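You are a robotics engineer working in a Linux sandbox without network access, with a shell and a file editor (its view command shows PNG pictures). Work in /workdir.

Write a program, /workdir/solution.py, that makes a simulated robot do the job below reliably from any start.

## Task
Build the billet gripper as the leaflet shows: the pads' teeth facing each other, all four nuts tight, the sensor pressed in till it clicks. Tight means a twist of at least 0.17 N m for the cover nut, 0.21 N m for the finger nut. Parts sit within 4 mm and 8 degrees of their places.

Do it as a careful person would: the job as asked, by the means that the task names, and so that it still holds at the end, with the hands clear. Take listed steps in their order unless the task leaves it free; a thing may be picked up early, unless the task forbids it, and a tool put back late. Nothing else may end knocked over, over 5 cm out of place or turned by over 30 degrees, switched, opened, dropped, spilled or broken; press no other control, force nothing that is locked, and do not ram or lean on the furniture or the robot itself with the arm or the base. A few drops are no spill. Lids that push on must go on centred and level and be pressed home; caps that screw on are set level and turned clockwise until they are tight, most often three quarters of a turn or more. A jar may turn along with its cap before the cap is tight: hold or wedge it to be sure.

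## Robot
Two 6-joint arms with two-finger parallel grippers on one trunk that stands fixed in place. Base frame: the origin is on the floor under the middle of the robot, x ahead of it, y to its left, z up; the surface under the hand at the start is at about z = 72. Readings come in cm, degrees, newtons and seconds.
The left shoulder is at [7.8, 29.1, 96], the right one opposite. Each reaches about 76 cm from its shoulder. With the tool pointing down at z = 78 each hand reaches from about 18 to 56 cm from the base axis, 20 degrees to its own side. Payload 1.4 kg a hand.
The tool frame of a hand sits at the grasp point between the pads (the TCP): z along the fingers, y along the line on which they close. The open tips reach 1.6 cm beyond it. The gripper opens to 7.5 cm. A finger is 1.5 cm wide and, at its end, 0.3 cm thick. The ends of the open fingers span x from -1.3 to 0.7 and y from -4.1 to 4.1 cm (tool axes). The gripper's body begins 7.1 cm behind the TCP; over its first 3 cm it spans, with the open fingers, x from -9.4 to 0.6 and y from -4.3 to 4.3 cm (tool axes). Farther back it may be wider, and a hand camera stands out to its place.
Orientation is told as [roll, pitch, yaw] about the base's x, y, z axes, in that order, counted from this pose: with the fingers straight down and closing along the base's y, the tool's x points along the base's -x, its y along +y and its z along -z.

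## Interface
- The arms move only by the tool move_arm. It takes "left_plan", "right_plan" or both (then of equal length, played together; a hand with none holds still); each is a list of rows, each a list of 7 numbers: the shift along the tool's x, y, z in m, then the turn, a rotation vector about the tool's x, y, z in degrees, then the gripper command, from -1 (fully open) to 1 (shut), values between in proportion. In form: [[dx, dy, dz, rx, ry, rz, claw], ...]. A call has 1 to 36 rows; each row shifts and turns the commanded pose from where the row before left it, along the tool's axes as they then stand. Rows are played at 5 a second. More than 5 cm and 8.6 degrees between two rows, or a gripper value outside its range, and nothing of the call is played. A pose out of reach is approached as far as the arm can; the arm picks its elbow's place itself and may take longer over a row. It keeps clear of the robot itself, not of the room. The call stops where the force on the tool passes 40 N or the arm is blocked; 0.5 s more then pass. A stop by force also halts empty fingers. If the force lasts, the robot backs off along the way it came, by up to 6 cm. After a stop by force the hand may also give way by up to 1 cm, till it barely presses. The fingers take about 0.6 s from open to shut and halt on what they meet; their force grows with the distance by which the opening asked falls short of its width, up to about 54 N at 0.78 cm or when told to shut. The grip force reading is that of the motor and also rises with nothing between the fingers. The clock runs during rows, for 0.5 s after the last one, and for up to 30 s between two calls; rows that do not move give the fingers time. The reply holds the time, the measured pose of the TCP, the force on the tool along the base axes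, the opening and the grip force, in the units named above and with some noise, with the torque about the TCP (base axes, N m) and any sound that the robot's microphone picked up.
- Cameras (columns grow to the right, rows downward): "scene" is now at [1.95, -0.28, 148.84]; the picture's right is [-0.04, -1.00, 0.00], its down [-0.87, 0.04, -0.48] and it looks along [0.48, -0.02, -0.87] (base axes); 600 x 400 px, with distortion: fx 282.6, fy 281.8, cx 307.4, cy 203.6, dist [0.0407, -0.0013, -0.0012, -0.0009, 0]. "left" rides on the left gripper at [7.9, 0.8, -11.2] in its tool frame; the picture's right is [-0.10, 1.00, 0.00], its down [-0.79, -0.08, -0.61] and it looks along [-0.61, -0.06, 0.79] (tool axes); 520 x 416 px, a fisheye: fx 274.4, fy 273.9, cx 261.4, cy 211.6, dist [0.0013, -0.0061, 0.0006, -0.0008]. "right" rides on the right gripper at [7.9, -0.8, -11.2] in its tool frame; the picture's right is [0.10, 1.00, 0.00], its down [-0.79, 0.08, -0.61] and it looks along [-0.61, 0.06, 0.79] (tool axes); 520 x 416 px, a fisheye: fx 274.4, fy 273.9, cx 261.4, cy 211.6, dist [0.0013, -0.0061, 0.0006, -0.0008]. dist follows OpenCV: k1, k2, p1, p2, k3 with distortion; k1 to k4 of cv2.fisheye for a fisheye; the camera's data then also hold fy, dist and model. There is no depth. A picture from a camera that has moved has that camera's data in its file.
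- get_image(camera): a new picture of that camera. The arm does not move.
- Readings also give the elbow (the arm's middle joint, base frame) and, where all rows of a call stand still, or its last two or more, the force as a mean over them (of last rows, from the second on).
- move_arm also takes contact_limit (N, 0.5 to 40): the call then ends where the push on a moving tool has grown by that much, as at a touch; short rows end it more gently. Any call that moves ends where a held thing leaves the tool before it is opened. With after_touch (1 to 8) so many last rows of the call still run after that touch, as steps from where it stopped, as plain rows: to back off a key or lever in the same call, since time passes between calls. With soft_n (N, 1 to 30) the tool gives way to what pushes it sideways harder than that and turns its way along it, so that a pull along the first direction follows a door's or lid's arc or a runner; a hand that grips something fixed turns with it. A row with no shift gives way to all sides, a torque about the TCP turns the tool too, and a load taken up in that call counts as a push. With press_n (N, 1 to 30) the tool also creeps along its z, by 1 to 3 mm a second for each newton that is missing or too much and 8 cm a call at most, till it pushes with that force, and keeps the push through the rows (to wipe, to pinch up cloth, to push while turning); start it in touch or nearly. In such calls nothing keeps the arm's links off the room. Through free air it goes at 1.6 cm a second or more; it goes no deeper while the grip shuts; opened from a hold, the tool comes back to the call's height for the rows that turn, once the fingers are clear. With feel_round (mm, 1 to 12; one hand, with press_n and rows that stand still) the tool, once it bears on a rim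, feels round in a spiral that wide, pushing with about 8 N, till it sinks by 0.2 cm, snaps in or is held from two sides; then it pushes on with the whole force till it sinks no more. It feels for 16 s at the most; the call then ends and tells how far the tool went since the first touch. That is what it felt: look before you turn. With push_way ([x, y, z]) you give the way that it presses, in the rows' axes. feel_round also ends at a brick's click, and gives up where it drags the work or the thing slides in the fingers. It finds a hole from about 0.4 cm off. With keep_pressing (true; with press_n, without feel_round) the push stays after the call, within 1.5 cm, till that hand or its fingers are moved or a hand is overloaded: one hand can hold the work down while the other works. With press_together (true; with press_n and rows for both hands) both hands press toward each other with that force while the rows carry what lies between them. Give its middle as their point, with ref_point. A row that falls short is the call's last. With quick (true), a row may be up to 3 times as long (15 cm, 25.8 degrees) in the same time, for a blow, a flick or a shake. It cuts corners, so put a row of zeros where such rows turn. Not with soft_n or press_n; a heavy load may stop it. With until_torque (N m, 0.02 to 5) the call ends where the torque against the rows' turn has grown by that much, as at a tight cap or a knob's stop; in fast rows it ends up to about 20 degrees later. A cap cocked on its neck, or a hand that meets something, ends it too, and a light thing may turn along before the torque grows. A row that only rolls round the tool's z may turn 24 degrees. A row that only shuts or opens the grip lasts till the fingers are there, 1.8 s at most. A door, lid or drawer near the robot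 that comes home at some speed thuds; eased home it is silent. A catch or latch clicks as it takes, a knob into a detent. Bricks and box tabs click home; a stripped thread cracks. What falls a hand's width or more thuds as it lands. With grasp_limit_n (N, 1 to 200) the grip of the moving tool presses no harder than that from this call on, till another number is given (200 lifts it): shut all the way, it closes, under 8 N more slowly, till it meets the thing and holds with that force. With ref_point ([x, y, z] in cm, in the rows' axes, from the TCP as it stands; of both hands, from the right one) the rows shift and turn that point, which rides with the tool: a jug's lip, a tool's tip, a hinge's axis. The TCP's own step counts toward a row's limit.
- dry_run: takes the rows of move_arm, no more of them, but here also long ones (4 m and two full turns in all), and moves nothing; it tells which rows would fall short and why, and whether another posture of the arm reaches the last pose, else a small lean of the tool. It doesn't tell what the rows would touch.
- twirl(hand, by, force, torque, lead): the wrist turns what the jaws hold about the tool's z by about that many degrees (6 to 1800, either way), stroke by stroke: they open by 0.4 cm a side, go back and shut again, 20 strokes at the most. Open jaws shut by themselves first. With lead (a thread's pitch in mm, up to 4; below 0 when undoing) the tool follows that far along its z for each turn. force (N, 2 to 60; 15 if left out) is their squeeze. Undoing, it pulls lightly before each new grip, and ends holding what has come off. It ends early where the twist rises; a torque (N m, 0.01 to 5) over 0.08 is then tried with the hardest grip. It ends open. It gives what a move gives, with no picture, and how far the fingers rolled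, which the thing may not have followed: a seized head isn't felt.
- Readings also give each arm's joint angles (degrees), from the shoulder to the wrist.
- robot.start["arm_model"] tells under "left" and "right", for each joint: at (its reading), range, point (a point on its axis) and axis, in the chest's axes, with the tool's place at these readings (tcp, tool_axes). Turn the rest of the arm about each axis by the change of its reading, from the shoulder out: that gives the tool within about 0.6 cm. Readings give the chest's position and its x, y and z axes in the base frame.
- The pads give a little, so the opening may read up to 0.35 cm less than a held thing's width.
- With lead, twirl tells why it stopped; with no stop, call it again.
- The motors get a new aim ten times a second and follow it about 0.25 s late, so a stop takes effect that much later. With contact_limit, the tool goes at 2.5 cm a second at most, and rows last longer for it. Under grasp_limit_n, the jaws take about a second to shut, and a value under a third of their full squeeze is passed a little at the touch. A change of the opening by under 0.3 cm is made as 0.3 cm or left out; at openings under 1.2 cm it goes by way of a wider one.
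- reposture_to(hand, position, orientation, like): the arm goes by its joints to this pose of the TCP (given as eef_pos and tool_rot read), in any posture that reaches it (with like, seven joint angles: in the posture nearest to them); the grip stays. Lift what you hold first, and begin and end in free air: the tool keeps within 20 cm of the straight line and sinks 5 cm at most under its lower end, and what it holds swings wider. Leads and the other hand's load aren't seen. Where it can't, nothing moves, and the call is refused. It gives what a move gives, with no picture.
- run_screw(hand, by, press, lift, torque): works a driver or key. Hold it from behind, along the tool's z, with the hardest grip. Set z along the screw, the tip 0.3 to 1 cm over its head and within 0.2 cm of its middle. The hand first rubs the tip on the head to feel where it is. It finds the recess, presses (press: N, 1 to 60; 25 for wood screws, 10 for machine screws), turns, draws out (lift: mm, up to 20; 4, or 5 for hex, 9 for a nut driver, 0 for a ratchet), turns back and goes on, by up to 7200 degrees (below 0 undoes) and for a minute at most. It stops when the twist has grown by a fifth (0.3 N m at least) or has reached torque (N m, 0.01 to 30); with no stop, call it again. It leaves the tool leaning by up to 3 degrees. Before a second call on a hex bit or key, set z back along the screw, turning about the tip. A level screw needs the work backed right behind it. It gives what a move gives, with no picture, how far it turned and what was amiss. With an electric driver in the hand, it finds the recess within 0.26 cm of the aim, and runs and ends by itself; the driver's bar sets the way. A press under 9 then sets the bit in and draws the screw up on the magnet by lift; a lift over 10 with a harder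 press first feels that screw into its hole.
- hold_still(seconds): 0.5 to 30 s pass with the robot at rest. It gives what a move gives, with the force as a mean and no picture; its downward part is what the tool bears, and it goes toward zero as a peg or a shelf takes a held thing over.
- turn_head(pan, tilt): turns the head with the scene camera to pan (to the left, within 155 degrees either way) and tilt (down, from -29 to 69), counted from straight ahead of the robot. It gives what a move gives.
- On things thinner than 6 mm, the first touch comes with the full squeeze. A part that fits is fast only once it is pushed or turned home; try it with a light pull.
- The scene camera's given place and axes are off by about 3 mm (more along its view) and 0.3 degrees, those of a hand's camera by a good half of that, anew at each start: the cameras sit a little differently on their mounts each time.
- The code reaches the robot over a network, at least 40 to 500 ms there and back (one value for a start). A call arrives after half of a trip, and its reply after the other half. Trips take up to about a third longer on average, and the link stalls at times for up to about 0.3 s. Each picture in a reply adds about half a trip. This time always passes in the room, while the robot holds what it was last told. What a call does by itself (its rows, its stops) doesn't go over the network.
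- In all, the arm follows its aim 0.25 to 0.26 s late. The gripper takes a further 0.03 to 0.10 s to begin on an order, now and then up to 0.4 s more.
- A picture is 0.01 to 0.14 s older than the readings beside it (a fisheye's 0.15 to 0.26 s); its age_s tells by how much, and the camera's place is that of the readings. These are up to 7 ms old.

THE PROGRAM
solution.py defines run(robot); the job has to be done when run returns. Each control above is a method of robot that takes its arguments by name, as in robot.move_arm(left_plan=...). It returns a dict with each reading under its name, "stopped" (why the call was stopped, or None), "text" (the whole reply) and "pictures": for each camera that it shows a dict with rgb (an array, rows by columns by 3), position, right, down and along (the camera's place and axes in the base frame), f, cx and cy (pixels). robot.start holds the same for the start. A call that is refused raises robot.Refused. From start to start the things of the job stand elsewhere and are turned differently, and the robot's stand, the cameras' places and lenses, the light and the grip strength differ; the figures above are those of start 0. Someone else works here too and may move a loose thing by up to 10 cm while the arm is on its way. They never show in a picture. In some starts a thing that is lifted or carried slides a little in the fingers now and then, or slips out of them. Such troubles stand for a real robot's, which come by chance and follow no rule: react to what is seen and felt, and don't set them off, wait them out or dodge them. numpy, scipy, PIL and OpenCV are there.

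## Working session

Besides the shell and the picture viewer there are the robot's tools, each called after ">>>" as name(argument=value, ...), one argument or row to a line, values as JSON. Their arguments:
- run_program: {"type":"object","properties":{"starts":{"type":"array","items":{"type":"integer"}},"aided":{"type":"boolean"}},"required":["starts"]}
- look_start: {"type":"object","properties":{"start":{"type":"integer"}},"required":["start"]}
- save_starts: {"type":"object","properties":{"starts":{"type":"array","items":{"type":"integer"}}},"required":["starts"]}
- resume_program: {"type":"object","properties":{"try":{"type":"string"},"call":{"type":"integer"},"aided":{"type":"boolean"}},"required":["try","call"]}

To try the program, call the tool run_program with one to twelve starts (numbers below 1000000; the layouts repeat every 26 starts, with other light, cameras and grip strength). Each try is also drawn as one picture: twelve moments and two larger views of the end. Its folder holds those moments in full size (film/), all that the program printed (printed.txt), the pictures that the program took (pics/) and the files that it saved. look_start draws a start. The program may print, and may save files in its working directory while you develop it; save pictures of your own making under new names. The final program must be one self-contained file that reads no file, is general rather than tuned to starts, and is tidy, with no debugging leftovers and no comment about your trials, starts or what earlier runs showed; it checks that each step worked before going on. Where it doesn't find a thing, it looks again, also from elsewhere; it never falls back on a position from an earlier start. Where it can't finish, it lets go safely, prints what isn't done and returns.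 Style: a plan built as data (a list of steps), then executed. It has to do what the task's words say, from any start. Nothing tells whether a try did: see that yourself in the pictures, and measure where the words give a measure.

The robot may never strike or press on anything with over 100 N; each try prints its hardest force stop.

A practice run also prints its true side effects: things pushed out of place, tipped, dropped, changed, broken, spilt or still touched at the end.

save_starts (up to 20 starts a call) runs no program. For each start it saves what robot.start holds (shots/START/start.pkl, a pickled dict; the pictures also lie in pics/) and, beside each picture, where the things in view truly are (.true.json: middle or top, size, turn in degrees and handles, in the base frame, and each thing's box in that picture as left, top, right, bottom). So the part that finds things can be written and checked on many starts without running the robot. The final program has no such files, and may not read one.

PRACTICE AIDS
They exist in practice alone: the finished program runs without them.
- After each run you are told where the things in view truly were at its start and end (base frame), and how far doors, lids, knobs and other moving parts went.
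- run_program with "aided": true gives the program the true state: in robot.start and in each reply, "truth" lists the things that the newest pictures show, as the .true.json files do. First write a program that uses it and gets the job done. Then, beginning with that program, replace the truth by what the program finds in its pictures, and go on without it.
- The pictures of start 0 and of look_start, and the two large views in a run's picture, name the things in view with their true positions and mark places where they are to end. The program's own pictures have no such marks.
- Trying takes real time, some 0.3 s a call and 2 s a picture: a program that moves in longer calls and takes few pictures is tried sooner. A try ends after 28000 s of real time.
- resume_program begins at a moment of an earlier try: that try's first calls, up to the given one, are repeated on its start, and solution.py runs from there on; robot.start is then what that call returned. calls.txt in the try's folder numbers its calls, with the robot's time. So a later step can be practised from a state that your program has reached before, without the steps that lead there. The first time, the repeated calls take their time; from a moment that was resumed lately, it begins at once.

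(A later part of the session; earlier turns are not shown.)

```bash
cd /workdir && ls && wc -l src/*.py && cat src/1_geo.py src/2_shapes.py
```

```text
H.pkl
__pycache__
ba.py
ba0.py
build.sh
camT.pkl
chk.py
dev.py
dry.pkl
ds.py
ed.py
geo.py
hT.pkl
hT1.0.pkl
hT1.3.pkl
hT1.5.pkl
hT1.8.pkl
hT2.2.pkl
kin.py
main.py
models.py
mont.py
mot.py
pics
plot.py
runs
shots
solution.py
src
start0
t1.py
t10.py
t11.py
t12.py
t13.py
t14.py
t2.py
t3.py
t4.py
t5.py
t6.py
t7.py
t8.py
t9.py
tr.py
v
vis.py
  163 src/1_geo.py
  267 src/2_shapes.py
  299 src/3_pictures.py
  331 src/4_state.py
  148 src/5_plan.py
  276 src/6_look.py
  297 src/7_fit.py
  147 src/8_nuts.py
   24 src/9_steps.py
 1952 total
"""Builds the billet gripper as the leaflet shows.

The head camera finds the housing and the loose parts, the hand cameras measure them closely, and a
Kalman filter learns the errors of the arms from those pictures. Lengths are in cm, joint angles in
degrees, poses are 4x4 matrices in the base frame.
"""
from collections import namedtuple
from itertools import product

import cv2
import numpy as np
from scipy.spatial import ConvexHull
from scipy.spatial.transform import Rotation

TABLE = 72.0
UP = np.array([0.0, 0.0, 1.0])
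RAD = np.pi / 180


def trace(*what):
    pass


class Trouble(Exception):
    """A step did not work out."""


# ---------------------------------------------------------------- rigid motions

def pose(place=(0, 0, 0), axes=np.eye(3)):
    T = np.eye(4)
    T[:3, :3], T[:3, 3] = axes, place
    return T


def shift(x=0.0, y=0.0, z=0.0):
    return pose((x, y, z))


def twist(v):
    """The pose that shifts by v[:3] and turns by the rotation vector v[3:]."""
    return pose(v[:3], cv2.Rodrigues(np.array(v[3:], float))[0])


def untwist(T):
    return np.r_[T[:3, 3], Rotation.from_matrix(T[:3, :3]).as_rotvec()]


def turn(axis, degrees):
    c, s = np.cos(degrees * RAD), np.sin(degrees * RAD)
    i, j = {'x': (1, 2), 'y': (2, 0), 'z': (0, 1)}[axis]
    T = np.eye(4)
    T[i, i], T[i, j], T[j, i], T[j, j] = c, -s, s, c
    return T


def inverse(T):
    return pose(-T[:3, :3].T @ T[:3, 3], T[:3, :3].T)


def apply(T, points):
    return np.asarray(points, float) @ T[:3, :3].T + T[:3, 3]


def adjoint(T):
    A = np.zeros((6, 6))
    A[:3, :3] = A[3:, 3:] = T[:3, :3]
    A[:3, 3:] = np.cross(T[:3, 3], T[:3, :3].T).T
    return A


def gap(A, B):
    """Distance and angle in degrees between two poses."""
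    v = untwist(inverse(A) @ B)
    return np.linalg.norm(v[:3]), np.linalg.norm(v[3:]) / RAD


def spread(*sigmas):
    """Covariance of a pose from three lengths and three angles in degrees."""
    return np.diag((np.array(sigmas, float) * [1, 1, 1, RAD, RAD, RAD]) ** 2)


def ramp(x, low, high):
    return np.clip((x - low) / (high - low), 0, 1)


# ---------------------------------------------------------------- kinematics

SIDES = {'left': 1.0, 'right': -1.0}
DOWN = turn('y', 180)
LOWEST = np.array([-148.0, -88, 17, -88, 2, -118])
HIGHEST = np.array([173.0, 118, 175, 88, 178, 118])
UPPER, FORE, CROOK, WRIST = 26.4, np.hypot(24.5, 6.0), np.arctan2(6.0, 24.5), 7.404
TOOL = np.array([4.4, 0.0, 16.635])
STIFFNESS = np.array([80.0, 80, 80, 10, 10, 10]) * RAD
FRICTION = np.array([0.26, 0.11, 0.46, 0.4, 0.38, 0.38])
GEAR_LOSS = np.array([0, 0.1, 0, 0, 0, 0])


def shoulder(side):
    return np.array([6.01, 30 * side, 96.01])


def chain(side, q):
    """The tool's pose, and a point on and the direction of each joint's axis."""
    base = pose(shoulder(side)) @ turn('z', -side * q[0])
    upper = base @ shift(2) @ turn('y', q[1])
    fore = upper @ shift(z=UPPER) @ turn('y', q[2])
    link = fore @ shift(-6, 0, 24.5) @ turn('y', q[3] - 180)
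    wrist = link @ shift(z=-WRIST) @ turn('x', side * (q[4] - 90))
    tool = wrist @ turn('z', side * q[5]) @ DOWN @ pose(TOOL)
    points = np.array([T[:3, 3] for T in (base, upper, fore, link, wrist, wrist)])
    pitch = base[:3, 1]
    return tool, points, np.array([-side * UP, pitch, pitch, pitch, side * link[:3, 0], side * wrist[:3, 2]])


def forward(side, q):
    return chain(side, q)[0]


def jacobian(side, q, point):
    """Shift of a point that rides with the tool, and the tool's turn, for one degree of each joint."""
    _, points, axes = chain(side, q)
    return np.vstack([np.cross(axes, point - points).T, axes.T]) * RAD


def joints(side, T):
    """Joint angles for one or many tool poses; NaN where the arm is too short."""
    R = T[..., :3, :3]
    x, y, z = np.moveaxis(T[..., :3, 3] - R @ TOOL - shoulder(side), -1, 0)
    pan = np.arctan2(y, x)
    c, s = np.cos(pan)[..., None], np.sin(pan)[..., None]
    out, across = c * R[..., 0, :] + s * R[..., 1, :], c * R[..., 1, :] - s * R[..., 0, :]
    pitch = np.arctan2(-out[..., 2], -R[..., 2, 2])
    r, z = np.hypot(x, y) - 2 + WRIST * np.sin(pitch), z + WRIST * np.cos(pitch)
    k = (r * r + z * z - UPPER ** 2 - FORE ** 2) / (2 * UPPER * FORE)
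    bend = np.arccos(np.where(np.abs(k) <= 1, k, np.nan))
    lift = np.arctan2(r, z) - np.arctan2(FORE * np.sin(bend), UPPER + FORE * np.cos(bend))
    lean, roll = np.arcsin(np.clip(across[..., 2], -1, 1)), np.arctan2(-across[..., 0], across[..., 1])
    return np.stack([-side * pan, lift, bend + CROOK, pitch + np.pi - lift - bend - CROOK,
                     np.pi / 2 + side * lean, side * roll], -1) / RAD


def room(q):
    """Degrees left to the nearest joint limit; negative when out of reach."""
    return np.nan_to_num(np.minimum(q - LOWEST, HIGHEST - q).min(-1), nan=-90.0)


def gravity_load(side, q):
    """Rough torque of the arm's own weight on each joint, in N m."""
    tool, points, axes = chain(side, q)
    masses = ((1, (points[1] + points[2]) / 2, 1.3), (2, (points[2] + points[3]) / 2, 1.0),
              (3, (points[3] + points[4]) / 2, 0.45), (4, points[4], 0.4), (5, points[4] + 7 * tool[:3, 2], 0.75))
    load = np.zeros(6)
    for last, centre, mass in masses:
        load[:last + 1] += (axes * np.cross(centre - points, -UP)).sum(1)[:last + 1] * mass * 0.0981
    return load


def aim(place, heading, tilt):
    """Tool pose whose fingers lean from straight down towards the heading."""
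    return pose(place) @ turn('z', heading) @ turn('y', -tilt) @ DOWN


# ---------------------------------------------------------------- shapes

Solid = namedtuple('Solid', 'corners planes colour marks')


def circle(x, y, r, z, n=12):
    a = np.arange(n) * 2 * np.pi / n
    return np.c_[x + r * np.cos(a), y + r * np.sin(a), np.full(n, z)]


def square(x0, x1, y0, y1, z):
    return np.array([(x0, y0, z), (x1, y0, z), (x1, y1, z), (x0, y1, z)], float)


class Shape:
    """A thing as coloured convex solids, with sample points on the edges that a camera can see."""

    def __init__(self, step=0.15):
        self.step, self.solids, self.cones = step, [], []
        self.points, self.tangents, self.faces = np.zeros((0, 3)), np.zeros((0, 3)), np.zeros((0, 6))

    def add_edge(self, points, tangents, faces=np.zeros(6)):
        self.points = np.vstack([self.points, points])
        self.tangents = np.vstack([self.tangents, np.broadcast_to(tangents, points.shape)])
        self.faces = np.vstack([self.faces, np.tile(faces, (len(points), 1))])

    def line(self, a, b, faces=np.zeros(6)):
        """With the normals of its two faces, the line counts only where it is on the outline."""
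        length = np.linalg.norm(b - a)
        n = max(1, round(length / self.step))
        self.add_edge(a + np.outer(np.arange(1, n + 1) / (n + 1), b - a), (b - a) / length, faces)

    def loop(self, corners, outline=0):
        for i, side in enumerate([(-1, 0), (0, -1), (1, 0), (0, 1)]):
            self.line(corners[i], corners[i - 1], [*side, 0, 0, 0, outline])

    def ring(self, x, y, r, z):
        n = max(12, round(2 * np.pi * r / self.step))
        self.add_edge(circle(x, y, r, z, n), np.cross(UP, circle(0, 0, 1, 0, n)))

    def solid(self, colour, *corners):
        corners = np.vstack(corners)
        self.solids.append(Solid(corners, np.unique(ConvexHull(corners).equations.round(5), axis=0), colour, []))

    def box(self, colour, x0, x1, y0, y1, z0, z1):
        foot, top = square(x0, x1, y0, y1, z0), square(x0, x1, y0, y1, z1)
        self.solid(colour, foot, top)
        self.loop(foot)
        self.loop(top)
        for a, b in zip(foot, top):
            self.line(a, b)

    def rod(self, colour, r, z0, z1, x=0.0, y=0.0, taper=0.0, rims='top foot'):
        self.solid(colour, circle(x, y, r, z0), circle(x, y, r - taper, z1))
        n = max(1, round((z1 - z0) / self.step))
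        self.cones.append((x, y, r, taper / (z1 - z0), z0, (np.arange(n) + 0.5) / n * (z1 - z0)))
        if 'top' in rims:
            self.ring(x, y, r - taper, z1)
        if 'foot' in rims:
            self.ring(x, y, r, z0)

    def hole(self, x, y, r, z):
        self.ring(x, y, r, z)
        self.solids[-1].marks.append((circle(x, y, r, z), None))

    def window(self, corners, colour=None):
        self.loop(corners)
        self.solids[-1].marks.append((corners, colour))

    def corners(self):
        return np.vstack([solid.corners for solid in self.solids])

    def edges(self, eye):
        """Points and directions of the fixed edges and of the round parts' outlines."""
        points, tangents = [self.points], [self.tangents]
        for x, y, r, slope, z0, z in self.cones:
            towards = np.arctan2(eye[1] - y, eye[0] - x)
            half = np.arccos(np.clip((r - slope * (eye[2] - z0)) / np.hypot(eye[0] - x, eye[1] - y), -1, 1))
            for a in (towards - half, towards + half):
                c, s = np.cos(a), np.sin(a)
                points.append(np.c_[x + (r - slope * z) * c, y + (r - slope * z) * s, z0 + z])
                tangents.append(np.tile(np.array([-slope * c, -slope * s, 1]) / np.hypot(1, slope), (len(z), 1)))
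        return np.vstack(points), np.vstack(tangents)

    def hides(self, points, eye, grow=-0.015):
        """Which points the solids cover, seen from the eye."""
        hidden = np.zeros(len(points), bool)
        for solid in self.solids:
            normals = solid.planes[:, :3].T
            rate = (eye - points) @ normals
            t = (grow - solid.planes[:, 3] - points @ normals) / np.where(np.abs(rate) < 1e-9, 1e-9, rate)
            hidden |= np.where(rate < 0, t, 0).max(1) < np.where(rate >= 0, t, 1).min(1)
        return hidden


def housing_shape():
    """x points to the back, y to the left; the label and the sensor's bracket are at the front."""
    s = Shape(0.3)
    foot, top = square(-5.5, 5.5, -12, 12, 0), square(-5.5, 5.5, -12, 12, 0.58)
    s.solid('teal', foot, top)
    s.loop(foot, -1)
    s.loop(top, 1)
    s.solid('metal', circle(0, 0, 4.1, 0.58), circle(0, 0, 4.1, 1.92))
    s.box('metal', -2.81, 2.81, -10, 10, 1.92, 6.46)
    s.window(square(-1.3, 1.3, -6.55, 6.55, 6.46), 'dark')
    s.loop(np.array([(-2.83, 2.99, 2.72), (-2.83, 9.05, 2.72), (-2.83, 9.05, 4.45), (-2.83, 2.99, 4.45)]))
    s.box('metal', -5.19, -2.81, -9.41, -7.02, 3.92, 5.84)
    s.hole(-4.09, -8.22, 0.63, 5.84)
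    for y in (8.62, -8.62):
        s.rod('metal', 0.25, 6.46, 8.55, y=y, rims='top')
    return s


def block_shape():
    s = Shape(0.2)
    s.box('white', -1.8, 1.8, -2.2, 2.2, 0, 2.15)
    s.hole(0, 0, 0.66, 2.15)
    return s


def piston_shape():
    s = Shape()
    s.rod('yellow', 1.22, 0, 1.5)
    s.rod('yellow', 1.22, 1.5, 3.5, taper=0.67, rims='')
    s.rod('yellow', 0.55, 3.5, 6.62, rims='')
    s.rod('yellow', 0.55, 6.62, 6.8, taper=0.1, rims='top')
    return s


def slider_shape():
    s = Shape()
    s.box('grey', -2.45, 2.45, -1.25, 1.25, 0, 1.85)
    s.box('grey', -1.37, 1.37, -1.05, 1.05, 1.85, 3.05)
    s.box('grey', -0.77, 0.77, -0.77, 0.77, 3.05, 4.35)
    s.rod('grey', 0.36, 4.35, 5.6, rims='top')
    return s


def cover_shape():
    s = Shape(0.25)
    s.box('grey', -10, 10, -2.8, 2.8, 0, 1)
    s.hole(0, 0, 0.69, 1)
    for side in (1, -1):
        s.hole(side * 8.61, 0, 0.36, 1)
        s.window(square(side * 3.95 - 1.66, side * 3.95 + 1.66, -1.19, 1.19, 1))
    return s


def finger_shape():
    s = Shape(0.2)
    s.box('blue', -1.39, 1.39, 2.41, 5.55, 0, 1.5)
    s.window(square(-0.86, 0.86, 3.1, 4.82, 1.5))
    s.box('blue', -1.08, 1.08, -1.72, 2.41, 0, 1.45)
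    s.box('blue', -1.08, 1.08, -5.55, -1.72, 0, 0.55)
    for y in (-2.74, -4.65):
        s.rod('grey', 0.23, 0.55, 1.7, y=y, rims='top')
    return s


def pad_shape():
    """The teeth face along x."""
    s = Shape()
    s.box('orange', -1.5, 1.18, -1.7, 1.7, 0, 1.6)
    for y in (0.955, -0.955):
        s.hole(-0.41, y, 0.28, 1.6)
    s.solid('dark', square(1.18, 1.5, -1.7, 1.7, 0), square(1.18, 1.5, -1.7, 1.7, 1.55))
    return s


def nut_shape(colour, r, height, bore):
    s = Shape()
    s.rod(colour, r, 0.38, height)
    s.hole(0, 0, bore, height)
    s.solid(colour, circle(0, 0, 0.6 * r, 0), circle(0, 0, 0.6 * r, 0.38))
    return s


def sensor_shape():
    """z runs from the end that goes into the bracket to the metal tip."""
    s = Shape(0.12)
    s.rod('green', 0.6, 0, 1.76)
    s.rod('grey', 0.85, 1.76, 2.14)
    s.rod('green', 0.71, 2.14, 4.36)
    s.rod('grey', 0.47, 4.36, 5.1)
    return s


FINGER_OUTLINE = np.array([(0.7, -6.3, 2.45), (0.7, -5.5, 2.45), (0.7, -3, 1.3), (0.7, -1, 0.7), (0.7, 1.1, 0.35),
                           (0.45, 1.6, 0.3), (-0.5, 1.6, 0.3), (-1.3, 0.9, 0.35), (-3.4, -1, 0.7),
                           (-5.6, -3, 1.3), (-8.4, -5.5, 2.45), (-9, -6.3, 2.45)])


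def gripper_shape(opening):
    s = Shape()
    for side in (1, -1):
        for outline in (FINGER_OUTLINE[2:-2], FINGER_OUTLINE[[0, 1, 2, -3, -2, -1]]):
            s.solid('dark', [(x, side * (opening / 2 + k * thick), z) for x, z, thick in outline for k in (0, 1)])
    s.solid('dark', square(-9.4, 0.7, -5.2, 5.2, -20), square(-9.4, 0.7, -5.2, 5.2, -6.3))
    return s


def fingertips_shape():
    """The outline of the wide open fingers as the hand's own camera sees it."""
    s = Shape(0.08)
    outline = np.array([(-5.6, 4.19, -3), (-3.4, 3.96, -1), (-1.3, 3.79, 0.9), (-0.45, 3.78, 1.6), (0.49, 3.78, 1.6),
                        (0.53, 4.03, 1.6), (0.7, 4.055, 1), (0.7, 4.37, -1), (0.7, 5.14, -3)])
    for line in (outline, outline * [1, -1, 1]):
        for a, b in zip(line, line[1:]):
            s.line(a, b)
    return s


def resting(shape, attitude):
    """The pose, over the origin, in which a shape with this attitude lies on z = 0."""
    corners = apply(attitude, shape.corners())
    return pose(np.r_[-(corners.min(0) + corners.max(0))[:2] / 2, -corners[:, 2].min()]) @ attitude


# A grip closes through a point of the thing, along its y turned by `across`. A skewed grip lets the thing
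# swing round as the jaws shut. `short` is how far over its seat it has to be let go; None: not for seating.
Grip = namedtuple('Grip', 'point across width cost skew short', defaults=(0, 0, 0))
ROUND = tuple(range(0, 360, 15))


class Kind:
    """A sort of thing: how it looks, the turns that leave it the same, how it can lie and be held."""

    def __init__(self, name, shape, count=1, spins=(0,), weight=0.0, attitudes=(np.eye(4),), grips=(), nose=(0, 0, 0), lean=0.2):
        self.name, self.shape, self.count, self.spins, self.grips = name, shape, count, spins, grips
        self.colour, self.nose, self.weight, self.lean = shape.solids[0].colour, nose, weight, lean
        self.rests = [resting(shape, attitude) for attitude in attitudes]
        corners = shape.corners()
        self.middle = (corners.min(0) + corners.max(0)) / 2
        self.size = np.ptp(corners, axis=0)

    def period(self, rest):
        """The turn about the vertical after which the thing looks the same again; 0 if it always does."""
        if abs(rest[2, 2]) < 0.99:
            return 360
        return 0 if self.spins == ROUND else 360 // len(self.spins)


FINGERTIPS = fingertips_shape()
HOUSING = Kind('housing', housing_shape())
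BLOCK = Kind('block', block_shape(), spins=(0, 180))
PISTON = Kind('piston', piston_shape(), 1, ROUND, 1.4, grips=[Grip((0, 0, 5.4), 0, 1.1)])
SLIDER = Kind('slider', slider_shape(), 2, (0, 180), 2.5, grips=[
    Grip((0, 0, 3.05), 0, 2.1), Grip((0, 0, 3.05), 90, 2.74),
    *(Grip((0, 0, 5.2), across, 0.72, 2, short=None) for across in range(0, 180, 15))])
COVER = Kind('cover', cover_shape(), 1, (0, 180), 2.6, grips=[
    *(Grip((x, 0, 0.9), 0, 5.6, abs(x) / 2) for x in (0, -2, 2, -4, 4)), Grip((0, 0, 1.2), 90, 4.58, 6, short=0.6),
    *(Grip((x, 0, 0.9), 0, 5.6, 4 + abs(x) / 2, short=None) for x in (-6, 6))])
COVER_NUT = Kind('cover nut', nut_shape('dark', 1.2, 1.4, 0.33), 2, ROUND, 0.2, grips=[Grip((0, 0, 1.05), 0, 2.4)])
FINGER = Kind('finger', finger_shape(), 2, weight=0.6, nose=(0, 3.96, 0), lean=5, grips=[
    Grip((0, 3.96, 0.95), 90, 2.78), Grip((0, 0.2, 0.95), 90, 2.16, short=None),
    *(Grip((0, 0.2, 0.95), 90, 2.16, 2 + abs(skew) / 20, skew, None) for skew in (-40, -20, 20, 40)),
    *(Grip((0, -2.74, 1.45), across, 0.46, 6, short=None) for across in (-30, 0, 30))])
FINGER_NUT = Kind('finger nut', nut_shape('yellow', 1.6, 1.5, 0.42), 2, ROUND, 0.3, grips=[Grip((0, 0, 1.05), 0, 3.2)])
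PAD = Kind('pad', pad_shape(), 2, weight=0.3, nose=(-0.41, 0, 0), grips=[
    Grip((0, 0, 1.0), 90, 3.0), Grip((-0.2, 0, 1.0), 0, 3.4, 0.3),
    *(Grip((0, 0, 1.0), across, width, 2 + abs(skew) / 20, skew, None)
      for across, width in ((90, 3.0), (0, 3.4)) for skew in (-30, -15, 15, 30))])
SENSOR = Kind('sensor', sensor_shape(), 1, ROUND, 0.15, attitudes=[turn('y', 94)], lean=3, grips=[
    Grip((0, 0, 3.3), 0, 1.42), *(Grip((0, 0, 3.3), 0, 1.42, 2 + abs(skew) / 20, skew, None) for skew in (-45, -25, 25, 45))])
PARTS = (PISTON, SLIDER, COVER, COVER_NUT, FINGER, FINGER_NUT, PAD, SENSOR)
```

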